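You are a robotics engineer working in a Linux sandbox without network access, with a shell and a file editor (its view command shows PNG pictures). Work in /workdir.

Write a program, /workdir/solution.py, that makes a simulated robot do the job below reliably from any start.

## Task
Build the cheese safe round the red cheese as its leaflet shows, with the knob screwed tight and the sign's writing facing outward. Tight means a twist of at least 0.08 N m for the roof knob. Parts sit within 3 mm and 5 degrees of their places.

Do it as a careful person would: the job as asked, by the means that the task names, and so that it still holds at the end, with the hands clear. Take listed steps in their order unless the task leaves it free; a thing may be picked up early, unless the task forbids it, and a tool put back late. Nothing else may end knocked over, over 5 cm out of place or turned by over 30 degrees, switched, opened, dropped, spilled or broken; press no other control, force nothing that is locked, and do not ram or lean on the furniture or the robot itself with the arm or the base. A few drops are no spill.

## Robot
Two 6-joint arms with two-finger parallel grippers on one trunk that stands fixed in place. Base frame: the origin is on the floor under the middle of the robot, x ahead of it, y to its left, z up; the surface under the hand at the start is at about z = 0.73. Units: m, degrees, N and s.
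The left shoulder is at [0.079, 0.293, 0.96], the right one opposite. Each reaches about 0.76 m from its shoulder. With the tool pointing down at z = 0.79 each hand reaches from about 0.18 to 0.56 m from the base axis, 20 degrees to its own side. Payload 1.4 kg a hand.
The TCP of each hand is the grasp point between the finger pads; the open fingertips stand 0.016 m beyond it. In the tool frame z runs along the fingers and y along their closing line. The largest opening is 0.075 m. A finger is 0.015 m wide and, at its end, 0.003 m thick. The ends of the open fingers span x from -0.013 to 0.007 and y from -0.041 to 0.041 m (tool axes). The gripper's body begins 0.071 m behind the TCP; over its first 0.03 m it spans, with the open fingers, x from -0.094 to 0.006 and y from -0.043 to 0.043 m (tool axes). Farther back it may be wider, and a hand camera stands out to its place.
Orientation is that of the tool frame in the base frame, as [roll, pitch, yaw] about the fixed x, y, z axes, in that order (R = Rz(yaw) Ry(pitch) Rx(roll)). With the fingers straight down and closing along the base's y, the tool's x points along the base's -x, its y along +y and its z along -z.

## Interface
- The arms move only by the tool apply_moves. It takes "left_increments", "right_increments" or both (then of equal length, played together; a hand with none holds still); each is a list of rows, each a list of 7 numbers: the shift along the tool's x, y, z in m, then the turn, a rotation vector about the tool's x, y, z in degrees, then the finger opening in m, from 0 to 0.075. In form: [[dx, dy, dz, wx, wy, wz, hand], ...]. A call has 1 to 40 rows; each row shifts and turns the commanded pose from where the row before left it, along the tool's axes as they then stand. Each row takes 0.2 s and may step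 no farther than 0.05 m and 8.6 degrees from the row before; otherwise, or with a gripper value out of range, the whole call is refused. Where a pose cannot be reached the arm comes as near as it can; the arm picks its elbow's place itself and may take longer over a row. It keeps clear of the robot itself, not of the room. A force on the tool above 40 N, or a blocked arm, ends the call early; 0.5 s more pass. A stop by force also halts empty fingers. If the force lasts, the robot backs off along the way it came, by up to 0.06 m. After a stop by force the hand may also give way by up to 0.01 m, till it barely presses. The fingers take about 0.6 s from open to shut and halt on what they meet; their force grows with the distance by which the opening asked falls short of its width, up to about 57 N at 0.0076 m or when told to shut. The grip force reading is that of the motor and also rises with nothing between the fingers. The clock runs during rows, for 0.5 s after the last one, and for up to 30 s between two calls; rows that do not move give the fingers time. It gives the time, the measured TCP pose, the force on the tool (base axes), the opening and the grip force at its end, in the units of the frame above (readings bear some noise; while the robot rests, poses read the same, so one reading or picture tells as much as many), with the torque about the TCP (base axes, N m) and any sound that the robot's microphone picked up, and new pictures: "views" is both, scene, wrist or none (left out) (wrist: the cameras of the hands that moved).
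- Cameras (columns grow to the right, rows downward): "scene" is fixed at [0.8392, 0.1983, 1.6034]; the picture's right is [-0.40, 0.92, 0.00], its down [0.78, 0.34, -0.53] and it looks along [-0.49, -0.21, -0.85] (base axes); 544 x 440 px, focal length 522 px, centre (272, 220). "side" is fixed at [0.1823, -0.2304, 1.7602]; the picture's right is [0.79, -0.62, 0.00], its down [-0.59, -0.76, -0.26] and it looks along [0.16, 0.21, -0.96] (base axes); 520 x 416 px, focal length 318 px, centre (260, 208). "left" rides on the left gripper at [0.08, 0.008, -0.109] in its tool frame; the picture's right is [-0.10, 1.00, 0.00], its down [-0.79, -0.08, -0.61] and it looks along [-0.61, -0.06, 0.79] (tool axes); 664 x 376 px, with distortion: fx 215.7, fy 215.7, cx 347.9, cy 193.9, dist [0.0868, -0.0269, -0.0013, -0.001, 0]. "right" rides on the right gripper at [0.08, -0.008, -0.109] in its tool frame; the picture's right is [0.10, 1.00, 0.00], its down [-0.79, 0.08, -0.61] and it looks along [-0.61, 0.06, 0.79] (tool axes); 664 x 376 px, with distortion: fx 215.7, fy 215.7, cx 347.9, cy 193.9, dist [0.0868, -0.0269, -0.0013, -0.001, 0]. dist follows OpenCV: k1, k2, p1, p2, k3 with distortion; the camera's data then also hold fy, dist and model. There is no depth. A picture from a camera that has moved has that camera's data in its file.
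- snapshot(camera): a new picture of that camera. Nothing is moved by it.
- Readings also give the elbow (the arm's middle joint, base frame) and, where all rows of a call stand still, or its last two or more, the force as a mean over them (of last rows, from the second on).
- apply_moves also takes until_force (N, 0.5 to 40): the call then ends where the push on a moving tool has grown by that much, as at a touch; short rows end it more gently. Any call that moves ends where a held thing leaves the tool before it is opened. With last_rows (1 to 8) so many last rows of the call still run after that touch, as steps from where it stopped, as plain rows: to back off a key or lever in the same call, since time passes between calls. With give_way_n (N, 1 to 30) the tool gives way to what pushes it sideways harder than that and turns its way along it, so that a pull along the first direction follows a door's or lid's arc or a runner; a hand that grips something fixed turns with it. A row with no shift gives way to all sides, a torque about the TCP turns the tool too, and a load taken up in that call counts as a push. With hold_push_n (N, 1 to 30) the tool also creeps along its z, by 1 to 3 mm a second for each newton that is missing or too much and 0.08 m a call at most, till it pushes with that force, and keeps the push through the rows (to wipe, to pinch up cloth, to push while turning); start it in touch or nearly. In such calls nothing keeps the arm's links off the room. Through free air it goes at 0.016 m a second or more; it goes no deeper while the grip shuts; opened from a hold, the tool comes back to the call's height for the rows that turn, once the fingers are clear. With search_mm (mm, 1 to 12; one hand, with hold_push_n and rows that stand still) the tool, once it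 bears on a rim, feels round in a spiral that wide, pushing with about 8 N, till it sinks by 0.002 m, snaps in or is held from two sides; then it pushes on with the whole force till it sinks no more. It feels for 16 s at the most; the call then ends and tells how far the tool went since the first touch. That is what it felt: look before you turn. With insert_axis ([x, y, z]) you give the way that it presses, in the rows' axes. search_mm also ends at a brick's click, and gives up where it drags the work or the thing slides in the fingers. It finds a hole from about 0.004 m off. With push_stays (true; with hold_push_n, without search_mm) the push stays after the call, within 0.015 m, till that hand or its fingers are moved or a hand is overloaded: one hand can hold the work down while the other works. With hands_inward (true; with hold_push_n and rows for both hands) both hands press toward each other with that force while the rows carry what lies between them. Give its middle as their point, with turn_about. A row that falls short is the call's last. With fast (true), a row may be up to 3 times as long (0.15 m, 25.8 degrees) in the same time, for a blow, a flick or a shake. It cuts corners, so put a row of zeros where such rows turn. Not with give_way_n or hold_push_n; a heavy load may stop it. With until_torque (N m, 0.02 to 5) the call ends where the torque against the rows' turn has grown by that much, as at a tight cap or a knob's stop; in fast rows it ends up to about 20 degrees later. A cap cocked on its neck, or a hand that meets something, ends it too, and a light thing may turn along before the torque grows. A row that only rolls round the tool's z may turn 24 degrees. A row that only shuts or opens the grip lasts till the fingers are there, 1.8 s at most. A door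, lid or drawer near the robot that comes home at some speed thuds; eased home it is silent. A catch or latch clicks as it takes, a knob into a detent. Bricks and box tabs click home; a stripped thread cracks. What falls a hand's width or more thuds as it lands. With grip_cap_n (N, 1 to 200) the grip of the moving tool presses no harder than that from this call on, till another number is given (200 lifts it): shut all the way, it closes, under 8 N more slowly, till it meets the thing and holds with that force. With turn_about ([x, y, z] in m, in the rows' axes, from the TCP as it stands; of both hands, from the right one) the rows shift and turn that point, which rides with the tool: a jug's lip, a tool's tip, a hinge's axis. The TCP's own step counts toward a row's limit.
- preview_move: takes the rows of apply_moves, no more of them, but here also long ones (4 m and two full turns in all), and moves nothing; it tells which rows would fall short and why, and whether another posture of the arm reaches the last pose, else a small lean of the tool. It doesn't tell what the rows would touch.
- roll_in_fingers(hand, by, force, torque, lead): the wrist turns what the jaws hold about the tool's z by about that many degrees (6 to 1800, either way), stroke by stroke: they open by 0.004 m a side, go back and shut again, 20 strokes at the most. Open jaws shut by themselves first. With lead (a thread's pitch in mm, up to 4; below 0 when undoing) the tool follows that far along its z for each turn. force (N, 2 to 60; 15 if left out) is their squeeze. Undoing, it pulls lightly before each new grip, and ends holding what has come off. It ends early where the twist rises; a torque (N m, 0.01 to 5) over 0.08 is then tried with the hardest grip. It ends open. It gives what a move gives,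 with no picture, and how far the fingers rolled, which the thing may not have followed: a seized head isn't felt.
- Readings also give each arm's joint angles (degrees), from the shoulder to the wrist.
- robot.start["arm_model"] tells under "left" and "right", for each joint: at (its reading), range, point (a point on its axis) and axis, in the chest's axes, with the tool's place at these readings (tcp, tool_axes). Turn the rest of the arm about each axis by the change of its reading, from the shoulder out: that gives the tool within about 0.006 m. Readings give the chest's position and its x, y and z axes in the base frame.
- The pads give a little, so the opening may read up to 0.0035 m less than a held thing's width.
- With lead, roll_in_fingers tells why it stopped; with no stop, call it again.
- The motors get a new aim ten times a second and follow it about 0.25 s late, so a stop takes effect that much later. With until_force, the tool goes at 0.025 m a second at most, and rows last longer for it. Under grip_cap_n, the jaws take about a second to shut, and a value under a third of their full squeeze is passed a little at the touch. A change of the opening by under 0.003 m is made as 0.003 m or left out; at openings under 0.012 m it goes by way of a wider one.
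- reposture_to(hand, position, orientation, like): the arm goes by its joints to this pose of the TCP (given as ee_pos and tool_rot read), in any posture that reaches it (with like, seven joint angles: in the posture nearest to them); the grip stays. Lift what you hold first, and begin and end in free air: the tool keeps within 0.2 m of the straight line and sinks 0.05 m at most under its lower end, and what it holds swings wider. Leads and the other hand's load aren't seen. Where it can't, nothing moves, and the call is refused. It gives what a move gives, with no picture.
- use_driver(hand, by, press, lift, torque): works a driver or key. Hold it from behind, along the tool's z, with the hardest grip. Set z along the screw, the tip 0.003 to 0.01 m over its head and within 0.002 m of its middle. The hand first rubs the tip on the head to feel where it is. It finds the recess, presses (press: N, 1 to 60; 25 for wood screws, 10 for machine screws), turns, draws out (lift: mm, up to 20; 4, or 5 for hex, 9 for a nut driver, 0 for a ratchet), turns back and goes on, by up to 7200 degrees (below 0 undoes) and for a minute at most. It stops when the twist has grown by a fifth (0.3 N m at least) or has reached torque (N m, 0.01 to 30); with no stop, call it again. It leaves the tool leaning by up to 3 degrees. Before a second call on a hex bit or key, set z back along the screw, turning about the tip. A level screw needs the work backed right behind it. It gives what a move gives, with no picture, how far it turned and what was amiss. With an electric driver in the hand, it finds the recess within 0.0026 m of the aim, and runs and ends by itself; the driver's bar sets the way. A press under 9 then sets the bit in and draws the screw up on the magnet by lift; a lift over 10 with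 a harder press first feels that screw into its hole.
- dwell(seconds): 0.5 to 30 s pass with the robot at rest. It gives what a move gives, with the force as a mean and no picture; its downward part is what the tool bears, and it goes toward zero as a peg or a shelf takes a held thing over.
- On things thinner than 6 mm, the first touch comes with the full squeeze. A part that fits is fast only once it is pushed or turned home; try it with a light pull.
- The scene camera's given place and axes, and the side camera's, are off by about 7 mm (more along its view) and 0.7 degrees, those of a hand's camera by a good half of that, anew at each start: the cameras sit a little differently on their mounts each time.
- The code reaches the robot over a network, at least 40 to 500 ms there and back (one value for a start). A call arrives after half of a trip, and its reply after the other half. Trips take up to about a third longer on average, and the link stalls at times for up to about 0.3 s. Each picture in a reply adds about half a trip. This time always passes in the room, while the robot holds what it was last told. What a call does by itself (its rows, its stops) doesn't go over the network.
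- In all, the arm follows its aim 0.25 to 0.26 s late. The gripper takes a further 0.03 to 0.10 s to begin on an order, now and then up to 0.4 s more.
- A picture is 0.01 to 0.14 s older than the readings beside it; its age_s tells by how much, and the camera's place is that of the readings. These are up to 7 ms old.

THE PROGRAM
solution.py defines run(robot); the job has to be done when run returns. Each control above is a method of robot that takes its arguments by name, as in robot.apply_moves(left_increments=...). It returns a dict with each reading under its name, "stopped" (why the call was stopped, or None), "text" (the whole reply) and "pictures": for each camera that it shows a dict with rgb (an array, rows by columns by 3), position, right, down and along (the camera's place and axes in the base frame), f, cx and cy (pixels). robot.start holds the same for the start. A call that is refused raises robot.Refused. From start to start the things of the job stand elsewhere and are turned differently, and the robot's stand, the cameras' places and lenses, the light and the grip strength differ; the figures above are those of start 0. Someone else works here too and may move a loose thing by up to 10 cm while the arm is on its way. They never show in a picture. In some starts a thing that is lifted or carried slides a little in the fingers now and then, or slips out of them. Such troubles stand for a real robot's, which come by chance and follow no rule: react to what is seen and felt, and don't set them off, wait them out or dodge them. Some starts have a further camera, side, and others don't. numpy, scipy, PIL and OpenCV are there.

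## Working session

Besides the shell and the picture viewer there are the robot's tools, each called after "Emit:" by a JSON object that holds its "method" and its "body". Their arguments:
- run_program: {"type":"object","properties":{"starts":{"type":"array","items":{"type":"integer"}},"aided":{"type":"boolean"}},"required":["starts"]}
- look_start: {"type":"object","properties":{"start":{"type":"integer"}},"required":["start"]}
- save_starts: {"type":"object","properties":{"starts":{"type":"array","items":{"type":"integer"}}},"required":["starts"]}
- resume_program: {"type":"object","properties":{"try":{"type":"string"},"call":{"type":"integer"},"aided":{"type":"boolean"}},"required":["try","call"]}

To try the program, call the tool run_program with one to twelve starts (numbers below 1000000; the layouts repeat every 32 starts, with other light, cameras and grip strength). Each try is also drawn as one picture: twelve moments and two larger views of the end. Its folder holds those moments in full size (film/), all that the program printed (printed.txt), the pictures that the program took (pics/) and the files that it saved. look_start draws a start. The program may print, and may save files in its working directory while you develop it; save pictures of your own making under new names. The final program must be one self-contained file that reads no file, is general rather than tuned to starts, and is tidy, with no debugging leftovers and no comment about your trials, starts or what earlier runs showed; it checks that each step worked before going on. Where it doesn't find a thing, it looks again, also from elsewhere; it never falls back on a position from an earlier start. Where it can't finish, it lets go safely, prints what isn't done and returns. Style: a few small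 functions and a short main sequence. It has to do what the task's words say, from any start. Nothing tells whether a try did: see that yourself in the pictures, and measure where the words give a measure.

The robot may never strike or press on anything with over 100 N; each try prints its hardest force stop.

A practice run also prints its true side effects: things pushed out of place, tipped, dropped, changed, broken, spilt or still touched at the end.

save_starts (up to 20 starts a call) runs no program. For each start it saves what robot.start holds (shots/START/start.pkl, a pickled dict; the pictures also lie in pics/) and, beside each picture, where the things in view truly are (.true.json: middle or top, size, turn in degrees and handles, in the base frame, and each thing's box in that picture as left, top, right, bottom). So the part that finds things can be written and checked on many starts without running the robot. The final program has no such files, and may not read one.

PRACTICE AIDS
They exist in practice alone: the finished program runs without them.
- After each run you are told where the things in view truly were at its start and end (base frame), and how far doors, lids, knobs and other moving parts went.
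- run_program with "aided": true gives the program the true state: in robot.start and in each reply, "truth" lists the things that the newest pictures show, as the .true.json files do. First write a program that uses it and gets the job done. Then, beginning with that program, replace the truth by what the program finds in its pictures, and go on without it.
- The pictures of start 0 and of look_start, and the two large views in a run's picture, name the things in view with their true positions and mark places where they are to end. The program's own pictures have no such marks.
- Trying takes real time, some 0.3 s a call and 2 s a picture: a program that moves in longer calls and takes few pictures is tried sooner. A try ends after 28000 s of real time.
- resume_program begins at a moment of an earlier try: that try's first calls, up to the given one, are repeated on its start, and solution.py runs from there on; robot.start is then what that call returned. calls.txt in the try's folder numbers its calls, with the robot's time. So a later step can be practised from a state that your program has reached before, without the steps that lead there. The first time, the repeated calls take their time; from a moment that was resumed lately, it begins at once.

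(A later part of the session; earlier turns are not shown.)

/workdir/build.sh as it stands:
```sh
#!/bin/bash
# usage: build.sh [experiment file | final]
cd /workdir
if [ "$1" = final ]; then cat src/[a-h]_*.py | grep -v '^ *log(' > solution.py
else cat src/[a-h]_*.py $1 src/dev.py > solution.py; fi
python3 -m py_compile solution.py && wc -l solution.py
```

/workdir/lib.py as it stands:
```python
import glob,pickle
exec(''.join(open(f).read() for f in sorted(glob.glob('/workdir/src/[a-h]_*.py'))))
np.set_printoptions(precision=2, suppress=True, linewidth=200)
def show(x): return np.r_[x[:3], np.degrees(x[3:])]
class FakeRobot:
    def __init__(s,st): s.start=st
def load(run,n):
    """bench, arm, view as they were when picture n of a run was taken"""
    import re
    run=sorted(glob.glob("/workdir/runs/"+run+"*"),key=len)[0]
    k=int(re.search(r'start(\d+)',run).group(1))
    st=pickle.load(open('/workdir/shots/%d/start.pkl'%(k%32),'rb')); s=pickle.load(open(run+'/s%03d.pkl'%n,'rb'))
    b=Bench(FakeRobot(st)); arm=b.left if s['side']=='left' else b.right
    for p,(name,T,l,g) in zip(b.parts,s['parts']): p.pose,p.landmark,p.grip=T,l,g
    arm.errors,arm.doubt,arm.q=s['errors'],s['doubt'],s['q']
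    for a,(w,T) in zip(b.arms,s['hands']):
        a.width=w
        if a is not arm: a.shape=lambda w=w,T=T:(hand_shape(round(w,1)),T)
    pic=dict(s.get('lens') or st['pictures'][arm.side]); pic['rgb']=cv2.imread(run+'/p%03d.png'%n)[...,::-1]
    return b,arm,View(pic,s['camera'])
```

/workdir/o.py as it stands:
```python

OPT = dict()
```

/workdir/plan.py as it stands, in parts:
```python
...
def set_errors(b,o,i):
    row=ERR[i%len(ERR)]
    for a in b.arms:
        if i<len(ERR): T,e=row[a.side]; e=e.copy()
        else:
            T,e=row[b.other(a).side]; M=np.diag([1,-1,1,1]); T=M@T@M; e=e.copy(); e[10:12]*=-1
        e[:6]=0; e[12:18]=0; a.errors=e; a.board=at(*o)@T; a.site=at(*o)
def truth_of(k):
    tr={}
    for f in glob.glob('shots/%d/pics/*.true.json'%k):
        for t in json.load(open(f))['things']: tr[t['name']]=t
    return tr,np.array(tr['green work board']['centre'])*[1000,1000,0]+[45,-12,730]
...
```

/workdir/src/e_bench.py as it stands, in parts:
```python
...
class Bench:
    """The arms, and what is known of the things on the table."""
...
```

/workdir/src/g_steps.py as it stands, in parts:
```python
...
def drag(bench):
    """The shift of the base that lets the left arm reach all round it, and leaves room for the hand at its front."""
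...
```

```bash
cat /tmp/p1.txt /tmp/p2.txt | sort -n | cut -c1-220
```

```text
0 0 di:r5m27 D45 ch:r10m26 po:l45m32 po:l^25m34 po:l^15m35 po:l15m35 sc:l50m32 sc:l35m33 sc:l20m35 sc:l20m35 ro:r15m34 kn:r20m35 sw:l154 si:X si:l50m25 si:l50m27 31s
0 12 di:r5m27 D45 ch:r10m26 po:l45m32 po:l^25m34 po:l^15m35 po:l15m35 sc:l50m32 sc:l35m33 sc:l20m35 sc:l20m35 ro:r20m35 kn:r20m35 sw:l154 si:X si:l50m25 si:l50m29 31s
0 3 di:r5m27 D45 ch:r10m26 po:l45m32 po:l^25m34 po:l^15m35 po:l15m35 sc:l50m32 sc:l35m33 sc:l20m35 sc:l20m35 ro:r15m34 kn:r20m35 sw:l154 si:X si:l50m25 si:l50m29 31s
0 7 di:r5m27 D45 ch:r10m26 po:l45m32 po:l^25m33 po:l^15m35 po:l15m34 sc:l50m32 sc:l35m33 sc:l20m35 sc:l25m34 ro:r15m34 kn:r20m35 sw:l154 si:X si:l50m25 si:l50m29 31s
1 0 di:r15m24 kn:l20m18 D90 ch:r20m24 po:l45m32 po:l35m33 po:l^25m34 po:l25m34 sc:l55m31 sc:l30m34 sc:l20m35 sc:l20m35 ro:r25m34 kn:r30m34 sw:l161 si:l50m23 50s
1 12 di:r15m24 kn:l10m26 D90 ch:r20m24 po:l45m32 po:l35m33 po:l^25m34 po:l25m34 sc:l55m31 sc:l30m34 sc:l20m35 sc:l20m35 ro:r25m34 kn:r30m34 sw:l161 si:l55m30 49s
1 3 di:r15m24 kn:l0m27 D90 ch:r20m24 po:l45m32 po:l35m33 po:l^25m34 po:l25m34 sc:l55m31 sc:l30m34 sc:l20m35 sc:l20m35 ro:r25m34 kn:r30m34 sw:l161 si:l55m30 47s
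1 7 di:r15m24 kn:l0m27 D90 ch:r20m24 po:l50m32 po:l35m33 po:l^25m34 po:l30m34 sc:l60m30 sc:l35m33 sc:l20m35 sc:l25m34 ro:r25m34 kn:r30m34 sw:l147 si:l55m30 59s
3 0 di:r5m27 D90 ch:r20m24 po:l55m31 po:l35m33 po:l^25m34 po:l30m34 sc:l60m30 sc:l40m33 sc:l20m35 sc:l25m34 ro:r20m35 kn:r20m35 sw:r147 si:l50m25 34s
3 12 di:r5m27 D90 ch:r20m24 po:l55m31 po:l35m33 po:l^25m34 po:l30m34 sc:l60m30 sc:l40m33 sc:l20m35 sc:l25m34 ro:r20m35 kn:r30m34 sw:l147 si:l55m30 36s
3 3 di:r5m27 D90 ch:r20m24 po:l55m31 po:l35m33 po:l^25m34 po:l30m34 sc:l60m30 sc:l40m33 sc:l20m35 sc:l25m34 ro:r20m35 kn:r20m35 sw:r147 si:l50m29 40s
3 7 di:r5m27 D90 ch:r20m24 po:l55m31 po:l35m32 po:l35m33 po:l30m33 sc:l60m30 sc:l45m32 sc:l25m34 sc:l25m34 ro:r20m35 kn:r20m35 sw:r154 si:l55m30 32s
5 0 di:r25m22 kn:r0m37 D90 ch:r30m23 po:l35m32 po:l^25m34 po:l^25m34 po:l25m34 sc:l50m30 sc:l25m34 sc:l15m35 sc:l20m35 ro:r35m33 kn:r40m33 sw:l189 si:r55m30 48s
5 12 di:r25m22 kn:r0m37 D90 ch:r30m23 po:l35m32 po:l^25m34 po:l^25m34 po:l25m34 sc:l50m30 sc:l25m34 sc:l15m35 sc:l20m35 ro:r35m33 kn:r40m33 sw:l189 si:l55m30 46s
5 3 di:r25m22 kn:r0m37 D90 ch:r30m23 po:l35m32 po:l^25m34 po:l^25m34 po:l25m34 sc:l50m28 sc:l25m34 sc:l15m35 sc:l20m35 ro:r35m33 kn:r40m33 sw:l189 si:l50m29 46s
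5 7 di:r25m22 kn:r0m37 D90 ch:r30m23 po:l40m32 po:l35m33 po:l^25m34 po:l25m34 sc:l55m23 sc:l25m34 sc:l20m35 sc:l25m34 ro:r35m33 kn:r40m33 sw:l168 si:l55m30 40s
13 0 di:r5m27 D45 ch:r10m26 po:l50m32 po:l35m33 po:l^20m35 po:l20m35 sc:l55m31 sc:l45m32 sc:l25m34 sc:l25m34 ro:r15m35 kn:l20m21 sw:r175 si:X si:l50m25 si:l50m28 30s
13 12 di:r5m27 D45 ch:r10m26 po:l50m32 po:l35m33 po:l^20m35 po:l20m35 sc:l55m31 sc:l45m32 sc:l25m34 sc:l25m34 ro:r15m35 kn:l20m21 sw:r168 si:X si:l50m25 si:l50m29 31s
13 3 di:r5m27 D45 ch:r10m26 po:l50m32 po:l35m33 po:l^20m35 po:l20m35 sc:l55m31 sc:l45m32 sc:l25m34 sc:l25m34 ro:r15m35 kn:l20m21 sw:r175 si:X si:l50m25 si:l50m29 33s
13 7 di:r5m27 D45 ch:r10m26 po:l55m31 po:l35m33 po:l^25m34 po:l20m35 sc:l55m31 sc:l45m32 sc:l25m34 sc:l25m34 ro:r15m35 kn:l20m21 sw:r175 si:X si:l50m25 si:l50m29 32s
16 0 di:r5m27 D90 ch:r10m26 po:l60m31 po:l40m33 po:l35m33 po:l35m33 sc:l60m28 sc:l55m31 sc:l25m34 sc:l30m34 ro:r15m35 kn:r20m22 sw:r161 si:l50m27 33s
16 12 di:r5m27 D90 ch:r10m26 po:l60m31 po:l40m33 po:l35m33 po:l35m33 sc:l60m28 sc:l55m31 sc:l25m34 sc:l30m34 ro:r15m35 kn:r10m23 sw:r154 si:l55m30 40s
16 3 di:r5m27 D90 ch:r10m26 po:l60m31 po:l40m33 po:l35m33 po:l35m33 sc:l60m28 sc:l55m31 sc:l25m34 sc:l30m34 ro:r15m35 kn:r10m23 sw:r161 si:l50m28 37s
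16 7 di:r5m27 D90 ch:r10m26 po:l^65m30 po:l40m28 po:l35m33 po:l35m33 sc:l65m27 sc:l55m31 sc:l30m34 sc:l30m34 ro:r15m35 kn:r10m23 sw:r161 si:l55m30 37s
21 0 di:r5m27 kn:r0m37 D45 ch:r20m24 po:l35m33 po:l^20m35 po:l^10m35 po:l15m35 sc:l45m32 sc:l25m34 sc:l15m35 sc:l15m35 ro:r25m34 kn:r30m34 sw:l196 si:X si:l30m23 si:l50m25 41s
21 12 di:r5m27 kn:r0m37 D45 ch:r20m24 po:l35m33 po:l^20m35 po:l^10m35 po:l15m35 sc:l45m32 sc:l25m34 sc:l15m35 sc:l15m35 ro:r25m34 kn:r30m34 sw:l196 si:X si:l30m23 si:l50m29 50s
21 3 di:r5m27 kn:r0m37 D45 ch:r20m24 po:l35m33 po:l^20m35 po:l^10m35 po:l15m35 sc:l45m31 sc:l25m34 sc:l15m35 sc:l15m35 ro:r25m34 kn:r30m34 sw:l196 si:X si:l30m23 si:l50m29 46s
21 7 di:r5m27 kn:r0m37 D45 ch:r20m24 po:l40m33 po:l^25m34 po:l^15m35 po:l15m35 sc:l50m30 sc:l30m34 sc:l20m35 sc:l20m35 ro:r25m34 kn:r30m34 sw:l175 si:X si:l30m23 si:l50m29 44s
24 0 di:r5m27 D0 ch:r10m26 po:l60m31 po:l35m32 po:l35m33 po:l15m35 sc:l60m30 sc:r15m35 sc:l35m33 sc:l30m34 ro:r5m36 kn:r20m34 sw:r203 si:X si:l50m25 si:r50m27 31s
24 12 di:r5m27 D0 ch:r10m26 po:l60m31 po:l35m32 po:l35m33 po:l15m35 sc:l60m30 sc:r15m35 sc:l35m33 sc:l30m34 ro:r5m36 kn:r0m33 sw:r203 si:X si:l50m25 si:r50m28 40s
24 3 di:r5m27 D0 ch:r10m26 po:l60m31 po:l35m32 po:l35m33 po:l15m35 sc:l60m30 sc:r15m35 sc:l35m33 sc:l30m34 ro:r5m36 kn:r0m34 sw:r203 si:X si:l50m25 si:r50m28 39s
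24 7 di:r5m27 D0 ch:r10m26 po:l60m31 po:l^40m33 po:l35m33 po:l15m35 sc:l60m30 sc:r20m35 sc:l35m33 sc:l35m33 ro:r5m36 kn:r20m34 sw:r203 si:X si:l50m25 si:l50m28 34s
28 0 di:r5m27 D0 ch:r10m26 po:l60m31 po:l35m32 po:l35m33 po:l15m35 sc:l60m30 sc:r15m35 sc:l35m33 sc:l30m34 ro:r5m36 kn:r10m36 sw:r203 si:X si:l50m25 si:r50m27 35s
28 12 di:r5m27 D0 ch:r10m26 po:l60m31 po:l35m32 po:l35m33 po:l15m35 sc:l60m30 sc:r15m35 sc:l35m33 sc:l30m34 ro:r5m36 kn:r10m36 sw:r203 si:X si:l50m25 si:r50m28 38s
28 3 di:r5m27 D0 ch:r10m26 po:l60m31 po:l35m32 po:l35m33 po:l15m35 sc:l60m30 sc:r15m35 sc:l35m33 sc:l30m34 ro:r5m36 kn:r10m36 sw:r203 si:X si:l50m25 si:r50m28 36s
28 7 di:r5m27 D0 ch:r10m26 po:l60m31 po:l^40m33 po:l35m33 po:l15m35 sc:l60m30 sc:r20m35 sc:l35m33 sc:l35m33 ro:r5m36 kn:r10m36 sw:r203 si:X si:l50m25 si:l50m28 36s
```

```bash
cd /workdir && export OMP_NUM_THREADS=1 && python3 - <<'E'
from plan import *
for k in range(32):
    tr,o=truth_of(k)
    b=Bench(FakeRobot(pickle.load(open('shots/%d/start.pkl'%k,'rb')))); set_errors(b,o,0)
    print(k,o[:2].round(),*['%s %s t%d'%(n[:5],(np.array(tr[n]['centre'])*1000-o)[:2].round(),tr[n]['tilt']) for n in ('roof knob','cheese dish','waxed cheese truckle')], drag(b)[:2].round())
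E
```

```text
0 [485. -22.] roof  [-200.    0.] t0 chees [-145. -153.] t0 waxed [-144. -358.] t0 [-29.  35.]
1 [535. -22.] roof  [-126.  165.] t0 chees [-143. -175.] t0 waxed [-166. -279.] t0 [-58.  69.]
2 [535. -22.] roof  [-217.  151.] t0 chees [-159. -162.] t0 waxed [-179. -340.] t15 [-58.  69.]
3 [535. -72.] roof  [-205.   56.] t0 chees [-145. -153.] t0 waxed [-141. -311.] t0 [-58.  69.]
4 [535. -22.] roof  [-169.   49.] t0 chees [-145. -153.] t0 waxed [-129. -344.] t13 [-58.  69.]
5 [535.  28.] roof  [-177.  -46.] t0 chees [-134. -142.] t0 waxed [-170. -348.] t0 [-58.  69.]
6 [485. -22.] roof  [-160.   26.] t0 chees [-145. -153.] t0 waxed [-103. -307.] t0 [-29.  35.]
7 [535. -22.] roof  [-206.  -76.] t0 chees [-145. -153.] t0 waxed [-169. -300.] t0 [-58.  69.]
8 [535. -22.] roof  [-222.  297.] t0 chees [-158.  -71.] t0 waxed [-184. -343.] t14 [-58.  69.]
9 [535. -72.] roof  [-116.  165.] t0 chees [-158.  -96.] t0 waxed [-148. -339.] t15 [-58.  69.]
10 [535.  28.] roof  [-170.   32.] t0 chees [-118. -152.] t0 waxed [-153. -311.] t0 [-58.  69.]
11 [535. -72.] roof  [-138.  164.] t0 chees [-157. -166.] t0 waxed [-124. -350.] t0 [-58.  69.]
12 [535. -22.] roof  [-219. -103.] t0 chees [-145. -153.] t0 waxed [-183. -332.] t20 [-58.  69.]
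13 [485. -72.] roof  [-222.  139.] t0 chees [-145. -153.] t0 waxed [-201. -333.] t19 [-29.  35.]
14 [535. -22.] roof  [-221.   34.] t0 chees [-131. -157.] t0 waxed [-138. -343.] t14 [-58.  69.]
15 [535. -72.] roof  [-198.   56.] t0 chees [-145. -153.] t0 waxed [-181. -288.] t0 [-58.  69.]
16 [ 535. -122.] roof  [-221.   84.] t0 chees [-145. -153.] t0 waxed [ -85. -348.] t0 [-58.  69.]
17 [535.  28.] roof  [-203.  -43.] t0 chees [-124. -170.] t0 waxed [-155. -351.] t0 [-58.  69.]
18 [485. -22.] roof  [-169.  -66.] t0 chees [-145. -153.] t0 waxed [-101. -249.] t0 [-29.  35.]
19 [535. -72.] roof  [-219.  202.] t0 chees [-116. -162.] t0 waxed [-126. -283.] t0 [-58.  69.]
20 [535. -72.] roof  [-179.  -41.] t0 chees [-145. -153.] t0 waxed [-179. -279.] t0 [-58.  69.]
21 [485.  28.] roof  [-167.  -52.] t0 chees [-145. -153.] t0 waxed [-134. -359.] t0 [-29.  35.]
22 [485. -72.] roof  [-206.   53.] t0 chees [-159. -173.] t0 waxed [-103. -350.] t0 [-29.  35.]
23 [485. -72.] roof  [-175.   20.] t0 chees [-159.  -98.] t0 waxed [-208. -330.] t24 [-29.  35.]
24 [ 435. -122.] roof  [-207.    5.] t0 chees [-145. -153.] t0 waxed [-118. -358.] t0 [-0.  0.]
25 [535. -22.] roof  [-192.  -41.] t0 chees [-145. -153.] t0 waxed [-127. -242.] t0 [-58.  69.]
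26 [535. -22.] roof  [  7. 165.] t0 chees [-132. -169.] t0 waxed [-112. -295.] t0 [-58.  69.]
27 [535. -72.] roof  [-162.  -52.] t0 chees [-145. -153.] t0 waxed [-175. -328.] t25 [-58.  69.]
28 [ 435. -122.] roof  [-189.  -70.] t0 chees [-145. -153.] t0 waxed [-129. -347.] t0 [-0.  0.]
29 [535. -72.] roof  [-181.   49.] t0 chees [-145. -153.] t0 waxed [-116. -337.] t16 [-58.  69.]
30 [535. -22.] roof  [-175.   50.] t0 chees [-145. -153.] t0 waxed [-174. -351.] t0 [-58.  69.]
31 [535. -72.] roof  [-223.  -59.] t69 chees [-143. -163.] t0 waxed [-174. -274.] t0 [-58.  69.]
```

```bash
cd /workdir && ./build.sh o.py
```

```text
1610 solution.py
```

Emit:
{"method": "run_program", "body": {"starts": [124,109,120,128,24,60,48,45], "aided": true}}

```text
start 124: the program ran to its end; ended at 1408 s after 649 calls; force stops 0; side effects: none; picture: runs/036_start124/film.png
truly, at the start (base frame, m): corner post middle [0.505, 0.185, 0.802], turned -90.0 degrees; corner post middle [0.505, 0.127, 0.802], turned 0.0 degrees; corner post middle [0.505, 0.069, 0.802], turned -90.0 degrees; corner post middle [0.505, 0.011, 0.802], turned -180.0 degrees; fly screen middle [0.265, 0.13, 0.79], turned -90.0 degrees; fly screen middle [0.311, 0.13, 0.79], turned -90.0 degrees; fly screen middle [0.357, 0.13, 0.79], turned -90.0 degrees; fly screen middle [0.403, 0.13, 0.79], turned -90.0 degrees; cheese dish middle [0.29, -0.275, 0.75], turned -90.0 degrees; waxed cheese truckle middle [0.306, -0.469, 0.751], turned -1.0 degrees; cheese safe roof middle [0.465, -0.34, 0.763], turned -90.0 degrees; slate sign middle [0.26, -0.005, 0.765], turned -90.0 degrees; roof knob middle [0.246, -0.192, 0.755], turned 78.0 degrees; cheese safe base middle [0.425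, -0.122, 0.754], turned -90.0 degrees; green work board middle [0.39, -0.11, 0.745], turned -90.0 degrees; red napkin middle [0.615, 0.398, 0.747], its own corners [[0.594, 0.502, 0.731], [0.522, 0.385, 0.735], [0.606, 0.254, 0.756], [0.717, 0.454, 0.731]], 35% lying open
truly, at the end (base frame, m): corner post middle [0.498, -0.061, 0.808], turned 180.0 degrees; corner post middle [0.373, -0.184, 0.808], turned 0.0 degrees; corner post middle [0.374, -0.06, 0.808], turned -90.0 degrees; corner post middle [0.497, -0.185, 0.808], turned 90.0 degrees; fly screen middle [0.373, -0.121, 0.811], turned -91.0 degrees; fly screen middle [0.436, -0.06, 0.811], turned -1.0 degrees; fly screen middle [0.434, -0.184, 0.811], turned 179.0 degrees; fly screen middle [0.497, -0.123, 0.811], turned -91.0 degrees; cheese dish middle [0.437, -0.123, 0.774], turned -93.0 degrees; waxed cheese truckle middle [0.436, -0.123, 0.789], turned -4.0 degrees; cheese safe roof middle [0.435, -0.122, 0.871], turned -91.0 degrees; slate sign middle [0.347, -0.121, 0.771], turned -90.0 degrees; roof knob middle [0.435, -0.122, 0.886], turned 77.0 degrees; green work board middle [0.39, -0.11, 0.745], turned -90.0 degrees; cheese safe base middle [0.425, -0.122, 0.754], turned -90.0 degrees
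Trouble: no clear way for the right arm.

start 109: the program ran to its end; ended at 1492 s after 738 calls; force stops 0; side effects: none; picture: runs/036_start109/film.png
truly, at the start (base frame, m): corner post middle [0.555, 0.235, 0.802], turned -90.0 degrees; corner post middle [0.555, 0.177, 0.802], turned 0.0 degrees; corner post middle [0.555, 0.119, 0.802], turned -90.0 degrees; corner post middle [0.555, 0.061, 0.802], turned -180.0 degrees; fly screen middle [0.315, 0.18, 0.79], turned -90.0 degrees; fly screen middle [0.361, 0.18, 0.79], turned -90.0 degrees; fly screen middle [0.407, 0.18, 0.79], turned -90.0 degrees; fly screen middle [0.453, 0.18, 0.79], turned -90.0 degrees; cheese dish middle [0.34, -0.225, 0.75], turned -90.0 degrees; waxed cheese truckle middle [0.284, -0.405, 0.757], turned 2.0 degrees; cheese safe roof middle [0.515, -0.29, 0.763], turned -90.0 degrees; slate sign middle [0.31, 0.045, 0.765], turned -90.0 degrees; roof knob middle [0.263, 0.067, 0.745], turned -80.0 degrees; green work board middle [0.44, -0.06, 0.745], turned -90.0 degrees; cheese safe base middle [0.475, -0.072, 0.754], turned -90.0 degrees
truly, at the end (base frame, m): corner post middle [0.507, 0.035, 0.808], turned -180.0 degrees; corner post middle [0.383, -0.089, 0.808], turned 1.0 degrees; corner post middle [0.383, 0.035, 0.808], turned -90.0 degrees; corner post middle [0.507, -0.089, 0.808], turned 90.0 degrees; fly screen middle [0.383, -0.026, 0.811], turned -91.0 degrees; fly screen middle [0.446, 0.035, 0.811], turned -1.0 degrees; fly screen middle [0.444, -0.089, 0.811], turned -1.0 degrees; fly screen middle [0.507, -0.028, 0.811], turned -91.0 degrees; cheese dish middle [0.446, -0.028, 0.774], turned -86.0 degrees; waxed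 cheese truckle middle [0.445, -0.028, 0.789], turned 33.0 degrees; cheese safe roof middle [0.445, -0.027, 0.871], turned -91.0 degrees; slate sign middle [0.356, -0.028, 0.771], turned -90.0 degrees; roof knob middle [0.445, -0.027, 0.886], turned 5.0 degrees; cheese safe base middle [0.434, -0.027, 0.754], turned -90.0 degrees; green work board middle [0.44, -0.06, 0.745], turned -90.0 degrees
Trouble: the cheese is not seated.

start 120: the program ran to its end; ended at 1264 s after 631 calls; force stops 0; side effects: none; picture: runs/036_start120/film.png
truly, at the start (base frame, m): corner post middle [0.505, 0.185, 0.802], turned -90.0 degrees; corner post middle [0.505, 0.127, 0.802], turned 0.0 degrees; corner post middle [0.505, 0.069, 0.802], turned -90.0 degrees; corner post middle [0.505, 0.011, 0.802], turned -180.0 degrees; fly screen middle [0.265, 0.13, 0.79], turned -90.0 degrees; fly screen middle [0.311, 0.13, 0.79], turned -90.0 degrees; fly screen middle [0.357, 0.13, 0.79], turned -90.0 degrees; fly screen middle [0.403, 0.13, 0.79], turned -90.0 degrees; cheese dish middle [0.29, -0.275, 0.75], turned -90.0 degrees; waxed cheese truckle middle [0.317, -0.48, 0.751], turned -168.0 degrees; cheese safe roof middle [0.465, -0.34, 0.763], turned -90.0 degrees; slate sign middle [0.26, -0.005, 0.765], turned -90.0 degrees; roof knob middle [0.228, -0.117, 0.755], turned 102.0 degrees; cheese safe base middle [0.425, -0.122, 0.754], turned -90.0 degrees; green work board middle [0.39, -0.11, 0.745], turned -90.0 degrees; red napkin middle [0.615, 0.398, 0.747], its own corners [[0.594, 0.502, 0.731], [0.522, 0.385, 0.735], [0.606, 0.254, 0.756], [0.717, 0.454, 0.731]], 35% lying open
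truly, at the end (base frame, m): corner post middle [0.498, -0.061, 0.808], turned -180.0 degrees; corner post middle [0.373, -0.184, 0.808], turned 0.0 degrees; corner post middle [0.374, -0.06, 0.808], turned -90.0 degrees; corner post middle [0.497, -0.185, 0.808], turned 90.0 degrees; fly screen middle [0.373, -0.121, 0.811], turned -91.0 degrees; fly screen middle [0.436, -0.06, 0.811], turned -1.0 degrees; fly screen middle [0.434, -0.184, 0.811], turned 179.0 degrees; fly screen middle [0.497, -0.123, 0.811], turned -91.0 degrees; cheese dish middle [0.435, -0.123, 0.774], turned -93.0 degrees; waxed cheese truckle middle [0.435, -0.123, 0.789], turned -165.0 degrees; cheese safe roof middle [0.435, -0.122, 0.871], turned -91.0 degrees; slate sign middle [0.347, -0.123, 0.771], turned -90.0 degrees; roof knob middle [0.435, -0.122, 0.886], turned 71.0 degrees; cheese safe base middle [0.425, -0.122, 0.754], turned -90.0 degrees; green work board middle [0.39, -0.11, 0.745], turned -90.0 degrees

start 128: the program ran to its end; ended at 1386 s after 670 calls; force stops 0; side effects: none; picture: runs/036_start128/film.png
truly, at the start (base frame, m): corner post middle [0.555, 0.285, 0.802], turned -90.0 degrees; corner post middle [0.555, 0.227, 0.802], turned 0.0 degrees; corner post middle [0.555, 0.169, 0.802], turned -90.0 degrees; corner post middle [0.555, 0.111, 0.802], turned -180.0 degrees; fly screen middle [0.315, 0.23, 0.79], turned -90.0 degrees; fly screen middle [0.361, 0.23, 0.79], turned -90.0 degrees; fly screen middle [0.407, 0.23, 0.79], turned -90.0 degrees; fly screen middle [0.453, 0.23, 0.79], turned -90.0 degrees; cheese dish middle [0.34, -0.175, 0.75], turned -90.0 degrees; waxed cheese truckle middle [0.341, -0.38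, 0.751], turned -114.0 degrees; cheese safe roof middle [0.515, -0.24, 0.763], turned -90.0 degrees; slate sign middle [0.31, 0.095, 0.765], turned -90.0 degrees; roof knob middle [0.285, -0.022, 0.755], turned 103.0 degrees; cheese safe base middle [0.475, -0.022, 0.754], turned -90.0 degrees; green work board middle [0.44, -0.01, 0.745], turned -90.0 degrees; cheese safe leaflet middle [0.725, 0.049, 0.863], turned -91.0 degrees
truly, at the end (base frame, m): corner post middle [0.507, 0.084, 0.808], turned 180.0 degrees; corner post middle [0.382, -0.039, 0.808], turned -1.0 degrees; corner post middle [0.383, 0.086, 0.808], turned -90.0 degrees; corner post middle [0.506, -0.04, 0.808], turned 90.0 degrees; fly screen middle [0.383, 0.024, 0.811], turned -91.0 degrees; fly screen middle [0.446, 0.085, 0.811], turned -1.0 degrees; fly screen middle [0.444, -0.039, 0.811], turned -1.0 degrees; fly screen middle [0.507, 0.022, 0.811], turned -91.0 degrees; cheese dish middle [0.446, 0.022, 0.774], turned -89.0 degrees; waxed cheese truckle middle [0.445, 0.022, 0.789], turned -55.0 degrees; cheese safe roof middle [0.445, 0.023, 0.871], turned -91.0 degrees; slate sign middle [0.356, 0.023, 0.771], turned -90.0 degrees; roof knob middle [0.445, 0.023, 0.886], turned 76.0 degrees; cheese safe base middle [0.434, 0.023, 0.754], turned -90.0 degrees; green work board middle [0.44, -0.01, 0.745], turned -90.0 degrees; cheese safe leaflet middle [0.725, 0.049, 0.863], turned -91.0 degrees

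start 24: the program ran to its end; ended at 1448 s after 622 calls; force stops 0; side effects: none; picture: runs/036_start24/film.png
truly, at the start (base frame, m): corner post middle [0.505, 0.185, 0.802], turned -90.0 degrees; corner post middle [0.505, 0.127, 0.802], turned 0.0 degrees; corner post middle [0.505, 0.069, 0.802], turned -90.0 degrees; corner post middle [0.505, 0.011, 0.802], turned -180.0 degrees; fly screen middle [0.265, 0.13, 0.79], turned -90.0 degrees; fly screen middle [0.311, 0.13, 0.79], turned -90.0 degrees; fly screen middle [0.357, 0.13, 0.79], turned -90.0 degrees; fly screen middle [0.403, 0.13, 0.79], turned -90.0 degrees; cheese dish middle [0.29, -0.275, 0.75], turned -90.0 degrees; waxed cheese truckle middle [0.317, -0.48, 0.751], turned -168.0 degrees; cheese safe roof middle [0.465, -0.34, 0.763], turned -90.0 degrees; slate sign middle [0.26, -0.005, 0.765], turned -90.0 degrees; roof knob middle [0.228, -0.117, 0.755], turned 102.0 degrees; cheese safe base middle [0.425, -0.122, 0.754], turned -90.0 degrees; green work board middle [0.39, -0.11, 0.745], turned -90.0 degrees; red napkin middle [0.615, 0.398, 0.747], its own corners [[0.594, 0.502, 0.731], [0.522, 0.385, 0.735], [0.606, 0.254, 0.756], [0.717, 0.454, 0.731]], 35% lying open
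truly, at the end (base frame, m): corner post middle [0.498, -0.061, 0.808], turned 180.0 degrees; corner post middle [0.373, -0.184, 0.808], turned 0.0 degrees; corner post middle [0.374, -0.06, 0.808], turned -90.0 degrees; corner post middle [0.497, -0.185, 0.808], turned 90.0 degrees; fly screen middle [0.373, -0.121, 0.811], turned -91.0 degrees; fly screen middle [0.436, -0.06, 0.811], turned -1.0 degrees; fly screen middle [0.434, -0.184, 0.811], turned 179.0 degrees; fly screen middle [0.497, -0.123, 0.811], turned -91.0 degrees; cheese dish middle [0.436, -0.121, 0.774], turned -90.0 degrees; waxed cheese truckle middle [0.436, -0.122, 0.789], turned -165.0 degrees; cheese safe roof middle [0.435, -0.122, 0.871], turned -91.0 degrees; slate sign middle [0.347, -0.123, 0.771], turned -90.0 degrees; roof knob middle [0.435, -0.122, 0.886], turned 68.0 degrees; cheese safe base middle [0.425, -0.122, 0.754], turned -90.0 degrees; green work board middle [0.39, -0.11, 0.745], turned -90.0 degrees

start 60: the program ran to its end; ended at 696 s after 309 calls; force stops 0; side effects: none; picture: runs/036_start60/film.png
truly, at the start (base frame, m): corner post middle [0.505, 0.185, 0.802], turned -90.0 degrees; corner post middle [0.505, 0.127, 0.802], turned 0.0 degrees; corner post middle [0.505, 0.069, 0.802], turned -90.0 degrees; corner post middle [0.505, 0.011, 0.802], turned -180.0 degrees; fly screen middle [0.265, 0.13, 0.79], turned -90.0 degrees; fly screen middle [0.311, 0.13, 0.79], turned -90.0 degrees; fly screen middle [0.357, 0.13, 0.79], turned -90.0 degrees; fly screen middle [0.403, 0.13, 0.79], turned -90.0 degrees; cheese dish middle [0.29, -0.275, 0.75], turned -90.0 degrees; waxed cheese truckle middle [0.306, -0.469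, 0.751], turned -1.0 degrees; cheese safe roof middle [0.465, -0.34, 0.763], turned -90.0 degrees; slate sign middle [0.26, -0.005, 0.765], turned -90.0 degrees; roof knob middle [0.246, -0.192, 0.755], turned 78.0 degrees; green work board middle [0.39, -0.11, 0.745], turned -90.0 degrees; cheese safe base middle [0.425, -0.122, 0.754], turned -90.0 degrees
truly, at the end (base frame, m): corner post middle [0.505, 0.185, 0.802], turned -90.0 degrees; corner post middle [0.505, 0.127, 0.802], turned 0.0 degrees; corner post middle [0.505, 0.069, 0.802], turned -90.0 degrees; corner post middle [0.525, -0.241, 0.776], turned -65.0 degrees; fly screen middle [0.265, 0.13, 0.79], turned -90.0 degrees; fly screen middle [0.311, 0.13, 0.79], turned -90.0 degrees; fly screen middle [0.357, 0.13, 0.79], turned -90.0 degrees; fly screen middle [0.403, 0.13, 0.79], turned -90.0 degrees; cheese dish middle [0.434, -0.122, 0.774], turned -85.0 degrees; waxed cheese truckle middle [0.435, -0.122, 0.789], turned 1.0 degrees; cheese safe roof middle [0.465, -0.34, 0.763], turned -90.0 degrees; slate sign middle [0.26, -0.005, 0.765], turned -90.0 degrees; roof knob middle [0.246, -0.192, 0.755], turned 78.0 degrees; cheese safe base middle [0.425, -0.122, 0.754], turned -90.0 degrees; green work board middle [0.39, -0.11, 0.745], turned -90.0 degrees
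Trouble: the dish is not where it was.
Trouble: the post is not seated.
Trouble: the post is not found.
Trouble: the post is not found.
Trouble: the post is not found.
Trouble: the post is not found.
Trouble: the post is not found.
Trouble: the post is not found.
Trouble: the post is not found.

start 48: the program ran to its end; ended at 1480 s after 670 calls; force stops 0; side effects: none; picture: runs/036_start48/film.png
truly, at the start (base frame, m): corner post middle [0.605, 0.185, 0.802], turned -90.0 degrees; corner post middle [0.605, 0.127, 0.802], turned 0.0 degrees; corner post middle [0.605, 0.069, 0.802], turned -90.0 degrees; corner post middle [0.605, 0.011, 0.802], turned -180.0 degrees; fly screen middle [0.365, 0.13, 0.79], turned -90.0 degrees; fly screen middle [0.411, 0.13, 0.79], turned -90.0 degrees; fly screen middle [0.457, 0.13, 0.79], turned -90.0 degrees; fly screen middle [0.503, 0.13, 0.79], turned -90.0 degrees; cheese dish middle [0.39, -0.275, 0.75], turned -90.0 degrees; waxed cheese truckle middle [0.45, -0.47, 0.751], turned -62.0 degrees; cheese safe roof middle [0.565, -0.34, 0.763], turned -90.0 degrees; slate sign middle [0.36, -0.005, 0.765], turned -90.0 degrees; roof knob middle [0.314, -0.038, 0.745], turned -130.0 degrees; cheese safe base middle [0.525, -0.122, 0.754], turned -90.0 degrees; green work board middle [0.49, -0.11, 0.745], turned -90.0 degrees
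truly, at the end (base frame, m): corner post middle [0.539, 0.005, 0.808], turned 180.0 degrees; corner post middle [0.413, -0.117, 0.808], turned -1.0 degrees; corner post middle [0.415, 0.007, 0.808], turned -92.0 degrees; corner post middle [0.537, -0.119, 0.808], turned 88.0 degrees; fly screen middle [0.414, -0.054, 0.811], turned -92.0 degrees; fly screen middle [0.478, 0.006, 0.811], turned -2.0 degrees; fly screen middle [0.475, -0.118, 0.811], turned -2.0 degrees; fly screen middle [0.538, -0.058, 0.811], turned -92.0 degrees; cheese dish middle [0.477, -0.057, 0.774], turned -91.0 degrees; waxed cheese truckle middle [0.476, -0.056, 0.789], turned -62.0 degrees; cheese safe roof middle [0.476, -0.056, 0.871], turned -92.0 degrees; slate sign middle [0.388, -0.054, 0.771], turned -91.0 degrees; roof knob middle [0.476, -0.056, 0.886], turned -99.0 degrees; cheese safe base middle [0.466, -0.056, 0.754], turned -91.0 degrees; green work board middle [0.49, -0.11, 0.745], turned -90.0 degrees

start 45: the program ran to its end; ended at 1512 s after 659 calls; force stops 0; side effects: none; picture: runs/036_start45/film.png
truly, at the start (base frame, m): corner post middle [0.555, 0.235, 0.802], turned -90.0 degrees; corner post middle [0.555, 0.177, 0.802], turned 0.0 degrees; corner post middle [0.555, 0.119, 0.802], turned -90.0 degrees; corner post middle [0.555, 0.061, 0.802], turned -180.0 degrees; fly screen middle [0.315, 0.18, 0.79], turned -90.0 degrees; fly screen middle [0.361, 0.18, 0.79], turned -90.0 degrees; fly screen middle [0.407, 0.18, 0.79], turned -90.0 degrees; fly screen middle [0.453, 0.18, 0.79], turned -90.0 degrees; cheese dish middle [0.34, -0.225, 0.75], turned -90.0 degrees; waxed cheese truckle middle [0.284, -0.405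, 0.757], turned 2.0 degrees; cheese safe roof middle [0.515, -0.29, 0.763], turned -90.0 degrees; slate sign middle [0.31, 0.045, 0.765], turned -90.0 degrees; roof knob middle [0.263, 0.067, 0.745], turned -80.0 degrees; cheese safe base middle [0.474, -0.072, 0.754], turned -90.0 degrees; green work board middle [0.44, -0.06, 0.745], turned -90.0 degrees
truly, at the end (base frame, m): corner post middle [0.511, 0.029, 0.808], turned 180.0 degrees; corner post middle [0.386, -0.094, 0.808], turned 0.0 degrees; corner post middle [0.387, 0.03, 0.808], turned -90.0 degrees; corner post middle [0.51, -0.095, 0.808], turned 90.0 degrees; fly screen middle [0.386, -0.032, 0.811], turned -91.0 degrees; fly screen middle [0.45, 0.029, 0.811], turned -1.0 degrees; fly screen middle [0.447, -0.095, 0.811], turned -1.0 degrees; fly screen middle [0.51, -0.034, 0.811], turned -91.0 degrees; cheese dish middle [0.45, -0.033, 0.774], turned -89.0 degrees; waxed cheese truckle middle [0.449, -0.034, 0.789], turned 4.0 degrees; cheese safe roof middle [0.448, -0.033, 0.871], turned -91.0 degrees; slate sign middle [0.36, -0.033, 0.771], turned -90.0 degrees; roof knob middle [0.448, -0.033, 0.886], turned -53.0 degrees; cheese safe base middle [0.438, -0.033, 0.754], turned -90.0 degrees; green work board middle [0.44, -0.06, 0.745], turned -90.0 degrees
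```

```bash
cd /workdir && ./sm.sh 036_start60; grep -n '===== post 1' runs/036_start60/dev.log; awk '/===== post 1/{f=1} f{print; n++} n>95{exit}' runs/036_start60/dev.log | cut -c1-230; cat pv.py | head -30
```

```text
looking round@0
dish@10 !!@15 the dish is not where it was; -1 s0.9(-0.7 -0.3 -0.9) tb[-0.2 1. 0.9]t0
making room@51
drawing the base near@51
cheese@51 0 s0.7(-0.5 -0.3 0.0) tb[0.8 0.5 0.4]t0
post 1@79 R-13.2 -0 sNone(0. 0. 0.) tb[28. -56.9 -31.2]t91 sNone(0. 0. 0.) tb[28. -56.9 -31.2]t91 sNone(0. 0. 0.) tb[28. -56.9 -31.2]t91 !!@111 the post is not seated; !!@139 the post is not found; !!@166 the post is not found; !!@193 the post is not found; !!@220 the post is not found; !!@247 the post is not found; !!@274 the post is not found; !!@301 the post is not found;
clear@307
end real 536 s cpu 105@309
215:[79] ===== post 1 call 79 real 177
[79] ===== post 1 call 79 real 177
[79] grip post left [ 0.  0. 74.] lean 60 head -0 -90 merit 31
[79] travel right spare 0.0 10
[80] right 10 rows  tool [ -39.1  -276.75  158.59] lag [ 0.79  0.01 -1.7 ] F [-1.9  1.7 -0.1] w 75.0 t 189.4
[81] right 3 rows  tool [ -39.3  -276.35  159.05] lag [ 0.59  0.41 -1.2 ] F [ 0.9  0.3 -0.2] w 0.0 t 195.3
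[81] travel left spare 0.0 13
[82] left 13 rows  tool [ 71.59 133.21 145.3 ] lag [1.77 0.82 3.16] F [0.1 0.2 2.7] w 43.2 t 199.2
[83] left 1 rows {'views': 'wrist'} tool [ 70.99 132.6  145.31] lag [1.17 0.22 3.16] F [-0.1 -0.7  0.9] w 43.2 t 200.3
[83] picture 32 left
[83]    fit 32 look m 0.91 n 391 [-0.22  0.99  0.35  0.46  0.32  0.11]
[83]    fit 32 refit:post m 0.96 n 196 [-0.19 -0.02 -0.02 -0.01  0.   -0.  ]
[83] hover post [-0.18 -0.02 -0.02 -0.01  0.   -0.  ] true-believed [0.2 0.  0.8] yaw -180.0 tilt 0
[84] left 6 rows  tool [ 70.78 132.46 105.3 ] lag [ 1.06 -0.5   3.57] F [-0.3  0.7  0.6] w 43.2 t 202.9
[85] left 9 rows  tool [ 68.87 133.83  99.71] lag [-0.83  0.66 -2.13] F [-0.1  0.5  0.8] w 43.2 t 205.5
[86] left 1 rows {'views': 'wrist'} tool [ 68.84 133.81  99.98] lag [-0.83  0.66 -1.83] F [-0.6  0.6  0.1] w 43.2 t 206.6
[86] picture 33 left
[86]    fit 33 look m 0.85 n 807 [ 0.22  0.49  0.15 -0.02  0.03 -0.01]
[87] left 9 rows  tool [ 70.34 133.   102.75] lag [-0.32  0.69 -1.04] F [-0.2  0.4  0.2] w 43.2 t 209.8
[88] left 3 rows {'grip_cap_n': 200} tool [ 70.56 132.17 103.6 ] lag [-0.12 -0.11 -0.14] F [-0.6  1.1 -0.4] w 23.1 t 211.4
[88] gripped post 23.099999999999998
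[89] left 1 rows {'views': 'wrist'} tool [ 70.55 132.18 103.51] lag [-0.12 -0.11 -0.24] F [-0.6  0.5  0.8] w 23.1 t 212.5
[89] picture 34 left
[89]    fit 34 look m 0.79 n 777 [-0.34 -0.63 -0.43 -0.22  0.05  0.22]
[90] left 6 rows  tool [ 69.31 134.47 131.86] lag [-1.62  1.8  -7.28] F [-2.4  2.1 -1.9] w 23.1 t 215.1
[91] left 1 rows {'views': 'wrist'} tool [ 69.09 134.27 132.06] lag [-1.82  1.6  -7.08] F [ 0.2 -0.5 -1.7] w 23.1 t 216.2
[91] picture 35 left
[91]    fit 35 look m 0.88 n 432 [ 0.74  0.43  0.68  0.11 -0.01 -0.15]
[91]    follow 35 post m 0.85 [ 0.98 -0.38  0.39  0.09 -0.49 -0.02] true-believed [ 0.3 -0.3  0.3] yaw 180.0 tilt 1 0.85/288 0.79/284 0.76/273 0.75/270 0.85/287 0.78/280
[91] travel left spare 0.0 20
[92] left 20 rows  tool [ 60.83 -65.47 151.33] lag [-1.78 -1.87  1.27] F [ 9.7 -8.7  0.7] w 23.1 t 222.2
[93] left 1 rows  tool [ 61.94 -64.32 149.69] lag [-0.44 -0.61  0.8 ] F [-0.4 -0.6  0.7] w 23.1 t 223.2
[94] left 9 rows  tool [ 59.29 -62.31 138.7 ] lag [ -3.13   1.11 -10.4 ] F [-8.2  6.8 -1.2] w 23.1 t 225.9
[95] left 1 rows {'views': 'wrist'} tool [ 60.   -61.92 139.41] lag [ 0.12  1.19 -2.  ] F [ 0.6  1.1 -0.9] w 23.1 t 226.9
[95] picture 36 left
[95]    fit 36 look m 0.74 n 236 [-2.35 -0.88  2.38  0.43 -0.5  -0.25]
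[95]    fit 36 refit:base m 0.71 n 111 [-0.01  0.01 -0.    0.    0.   -0.01]
[96] right 1 rows {'views': 'wrist'} tool [ -39.4  -276.35  158.95] lag [ 0.49  0.41 -1.3 ] F [1.  0.8 0.2] w 0.0 t 228.3
[96] picture 37 right
[96]    fit 37 look m 0.76 n 655 [ 0.89 -0.11  0.93 -0.08  0.06  0.16]
[96]    fit 37 watch m 0.64 n 305 [ 0.14  0.43  0.13  0.03 -0.07  0.1 ]
[96]    follow 36 post m 0.85 [-0.15 -0.42  0.05  0.08  0.13  0.  ] true-believed [0.4 0.3 0.8] yaw 90.0 tilt 1 0.85/370 0.79/378 0.75/377 0.73/378 0.85/365 0.79/387
[97] left 14 rows  tool [ 63.17 -70.65 143.47] lag [ 1.11 -0.19  4.67] F [ 1.6 -1.1  1. ] w 23.1 t 233.0
[97]    step [ 2.09 -1.85 19.2  -0.43 -0.5  -0.14] level 12
[98] left 2 rows  tool [ 60.31 -67.66 133.4 ] lag [ 0.26  0.82 -0.55] F [ 6.5 -4.9  0.3] w 23.1 t 234.3
[98]    step [-1.41  1.58  9.12 -0.09 -0.02 -0.13] level 7
[99] left 2 rows  tool [ 62.64 -70.24 137.44] lag [1.13 0.03 8.59] F [-2.8  3.2 -0.1] w 23.1 t 235.6
[99]    step [ 1.85 -1.72 13.17 -0.64 -0.72 -0.15] level 2
[99] sink [ 1.85 -1.72 13.17 -0.64 -0.72 -0.15] level 2 true-believed [-0.3  0.4  1.6] yaw 89.0 tilt 1
[99] rim -13.2
[100] left 16 rows  tool [ 64.29 -63.06 152.42] lag [2.   0.58 7.36] F [ 2.2 -1.6  0. ] w 23.1 t 239.7
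[100]    step [ 3.19 -1.58 14.98 -0.66 -0.52 -0.12] level 5
[101] left 2 rows  tool [ 61.49 -60.83 138.61] lag [ 1.65  1.01 -1.58] F [ 3.8 -2.8 -1.8] w 23.1 t 240.9
[101]    step [-0.69  1.51  1.16 -0.11  0.17 -0.13] level 0
[102] left 2 rows  tool [ 60.15 -61.74 135.13] lag [ 0.22  0.1  -0.02] F [ 5.9 -5.  -0.3] w 23.1 t 242.2
[102]    step [-1.67  0.43 -2.32 -0.22 -0.05 -0.31] level -5
[103] left 2 rows  tool [ 61.38 -61.18 133.29] lag [1.48 0.78 3.2 ] F [ 2.4 -2.1  0. ] w 23.1 t 243.5
[103]    step [-0.16  0.65 -4.16 -0.44 -0.23 -0.18] level -10
[104] left 2 rows  tool [ 61.64 -61.9  131.92] lag [1.63 0.12 7.  ] F [ 1.8 -0.8  0.2] w 23.1 t 244.8
[104]    step [ 0.44 -0.25 -5.53 -0.56 -0.46 -0.26] level -15
[104] sink [ 0.44 -0.25 -5.53 -0.56 -0.46 -0.26] level -15 true-believed [ 0.9 -0.  14.3] yaw 90.0 tilt 0
[105] left 13 rows  tool [ 59.63 -60.06 123.87] lag [ 3.92 -5.55 18.81] F [10.5 -7.9  1.9] w 23.1 t 248.3
[105] press [-4.39  4.4  -8.    1.27  1.37  0.26]
[106] left 4 rows  tool [ 60.42 -60.21 122.29] lag [ 4.85 -5.73 26.72] F [-2.8  1.5  2.5] w 23.1 t 249.9
[106] press [-3.1   3.46 -0.13  0.75  1.05  0.16]
[106] tried -0.1 true-believed [ 1.4  0.2 15.9] yaw 90.0 tilt 2
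[107] left 3 rows  tool [ 60.71 -58.37 123.73] lag [ 1.86 -0.09  7.47] F [-5.   3.4 -0.5] w 23.1 t 251.4
[108] left 3 rows  tool [ 61.27 -58.74 125.59] lag [ 2.46 -0.39  9.37] F [-3.2  1.8  0.3] w 44.1 t 253.1
[109] left 8 rows  tool [ 61.64 -58.85 172.08] lag [ 0.39 -0.08  1.49] F [ 0.2 -0.1 -1. ] w 44.1 t 255.5
[110] left 1 rows {'views': 'wrist'} tool [ 61.61 -58.88 171.98] lag [ 0.39 -0.08  1.39] F [-2.6  1.  -2. ] w 44.1 t 256.7
[110] picture 38 left
[110]    fit 38 look m 0.66 n 164 [ 0.41 -0.97 -0.46 -0.14 -0.11  0.1 ]
[110]    fit 38 look m 0.66 n 161 [ 0.46 -1.22 -0.48 -0.18 -0.14  0.1 ]
[110]    fit 38 refit:base m 0.00 n 0 [0. 0. 0. 0. 0. 0.]
[111] right 1 rows {'views': 'wrist'} tool [ -39.53 -277.61  159.09] lag [ 0.49  0.31 -1.3 ] F [-0.2 -0.1  0.3] w 0.0 t 258.0
[111] picture 39 right
[111]    fit 39 look m 0.74 n 651 [ 0.18 -0.16  0.19 -0.04  0.01 -0.  ]
[111]    fit 39 watch m 0.62 n 297 [ 0.11  0.36  0.16  0.03 -0.08  0.17]
[111]    fit 38 refit:post m 0.21 n 292 [ 0.03 -0.09 -0.01 -0.02 -0.12 -0.02]
[111] settled post None [0. 0. 0. 0. 0. 0.] true-believed [ 28.  -56.9 -31.2] yaw -65.0 tilt 91
[111]    fit 38 refit:post m 0.22 n 175 [-0.09  0.09 -0.22 -0.03 -0.08 -0.02]
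[111] settled post None [0. 0. 0. 0. 0. 0.] true-believed [ 28.  -56.9 -31.2] yaw -65.0 tilt 91
[111]    fit 39 refit:post m 0.21 n 118 [ 0.16 -0.12 -0.03  0.01  0.01  0.  ]
[111] settled post None [0. 0. 0. 0. 0. 0.] true-believed [ 28.  -56.9 -31.2] yaw -65.0 tilt 91
[111] trouble the post is not seated
[112] left 3 rows  tool [ 61.69 -58.87 173.48] lag [0.69 0.12 2.49] F [ 1.8 -1.5 -0.5] w 65.1 t 260.3
[113] left 6 rows  tool [ 60.25 -55.23 211.05] lag [ 2.33 -0.53  2.67] F [ 2.  -1.5  0.2] w 65.1 t 262.4
[114] left 9 rows  tool [ 59.93 -55.4  217.41] lag [ 2.04 -0.58  9.16] F [ 2.  -0.2  2.3] w 65.1 t 265.1
[115] right 3 rows  tool [ -39.56 -277.69  159.12] lag [ 0.49  0.31 -1.3 ] F [ 0.6  1.  -0.1] w 21.0 t 266.7
[116] right 6 rows  tool [ -39.74 -277.55  200.82] lag [-0.14 -0.05 -3.29] F [ 0.3 -0.1 -1.5] w 21.0 t 268.8
[117] right 9 rows  tool [ -40.44 -276.72  204.27] lag [-0.86  0.79  0.15] F [-0.5  0.3  1.1] w 21.0 t 271.5
[118] left 1 rows {'views': 'wrist'} tool [ 59.72 -55.32 217.42] lag [-0.2  0.1 -0. ] F [ 1.3 -2.1  0. ] w 65.1 t 272.6
[118] picture 40 left
[118]    fit 40 look m 0.92 n 96 [-0.23 -0.39  0.33 -0.04 -0.16  0.07]
[119] right 1 rows {'views': 'wrist'} tool [ -40.33 -276.55  204.47] lag [-0.76  0.89  0.35] F [-0.7  0.6 -0.3] w 21.0 t 274.5
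[119] picture 41 right
[119]    fit 41 look m 0.80 n 438 [-0.41 -0.72  0.21  0.01  0.01  0.04]
# viewer: pv.py rundir n1 n2 ... [-c cols] [-s scale] [-r crop] [-n (no marks)]
import sys,pickle,argparse,os,glob,cv2,numpy as np
p=argparse.ArgumentParser();p.add_argument('run');p.add_argument('n',nargs='+');p.add_argument('-c',type=int,default=2);p.add_argument('-s',type=float,default=1);p.add_argument('-r');p.add_argument('-x',action='store_true');p.add_argument('-o',default='/workdir/v/a.png')
a=p.parse_args()
run=a.run if os.path.isdir(a.run) else sorted(glob.glob('/workdir/runs/'+a.run+'*'))[0]
ns=[]
for s in a.n:
    if '-' in s: x,y=map(int,s.split('-')); ns+=list(range(x,y+1))
    else: ns.append(int(s))
ims=[]
for n in ns:
    im=cv2.imread(f'{run}/p{n:03d}.png')
    if im is None: continue
    x0=y0=0
    if a.r: x0,y0,x1,y1=map(int,a.r.split(',')); im=im[y0:y1,x0:x1]
    im=cv2.resize(im,None,fx=a.s,fy=a.s,interpolation=cv2.INTER_CUBIC)
    f=f'{run}/m{n:03d}.pkl'
    if os.path.exists(f) and not a.x:
        last={}
        for who,px,w in pickle.load(open(f,'rb')): last[who]=(px,w)
        for who,(px,w) in last.items():
            for (u,v),k in zip(px,w):
                c=((0,255,0) if who.startswith('look') else (255,255,0)) if k>.15 else (255,0,255)
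                u=int(round((u-x0+.5)*a.s-.5)); v=int(round((v-y0+.5)*a.s-.5))
                if 0<=u<im.shape[1] and 0<=v<im.shape[0]:
                    if a.s>=2: cv2.rectangle(im,(u,v),(u+1,v+1),c,-1)
                    else: im[v,u]=c
    cv2.putText(im,str(n),(3,14),0,.5,(0,255,255),1)
    ims.append(im)
while len(ims)%a.c: ims.append(0*ims[0])
```

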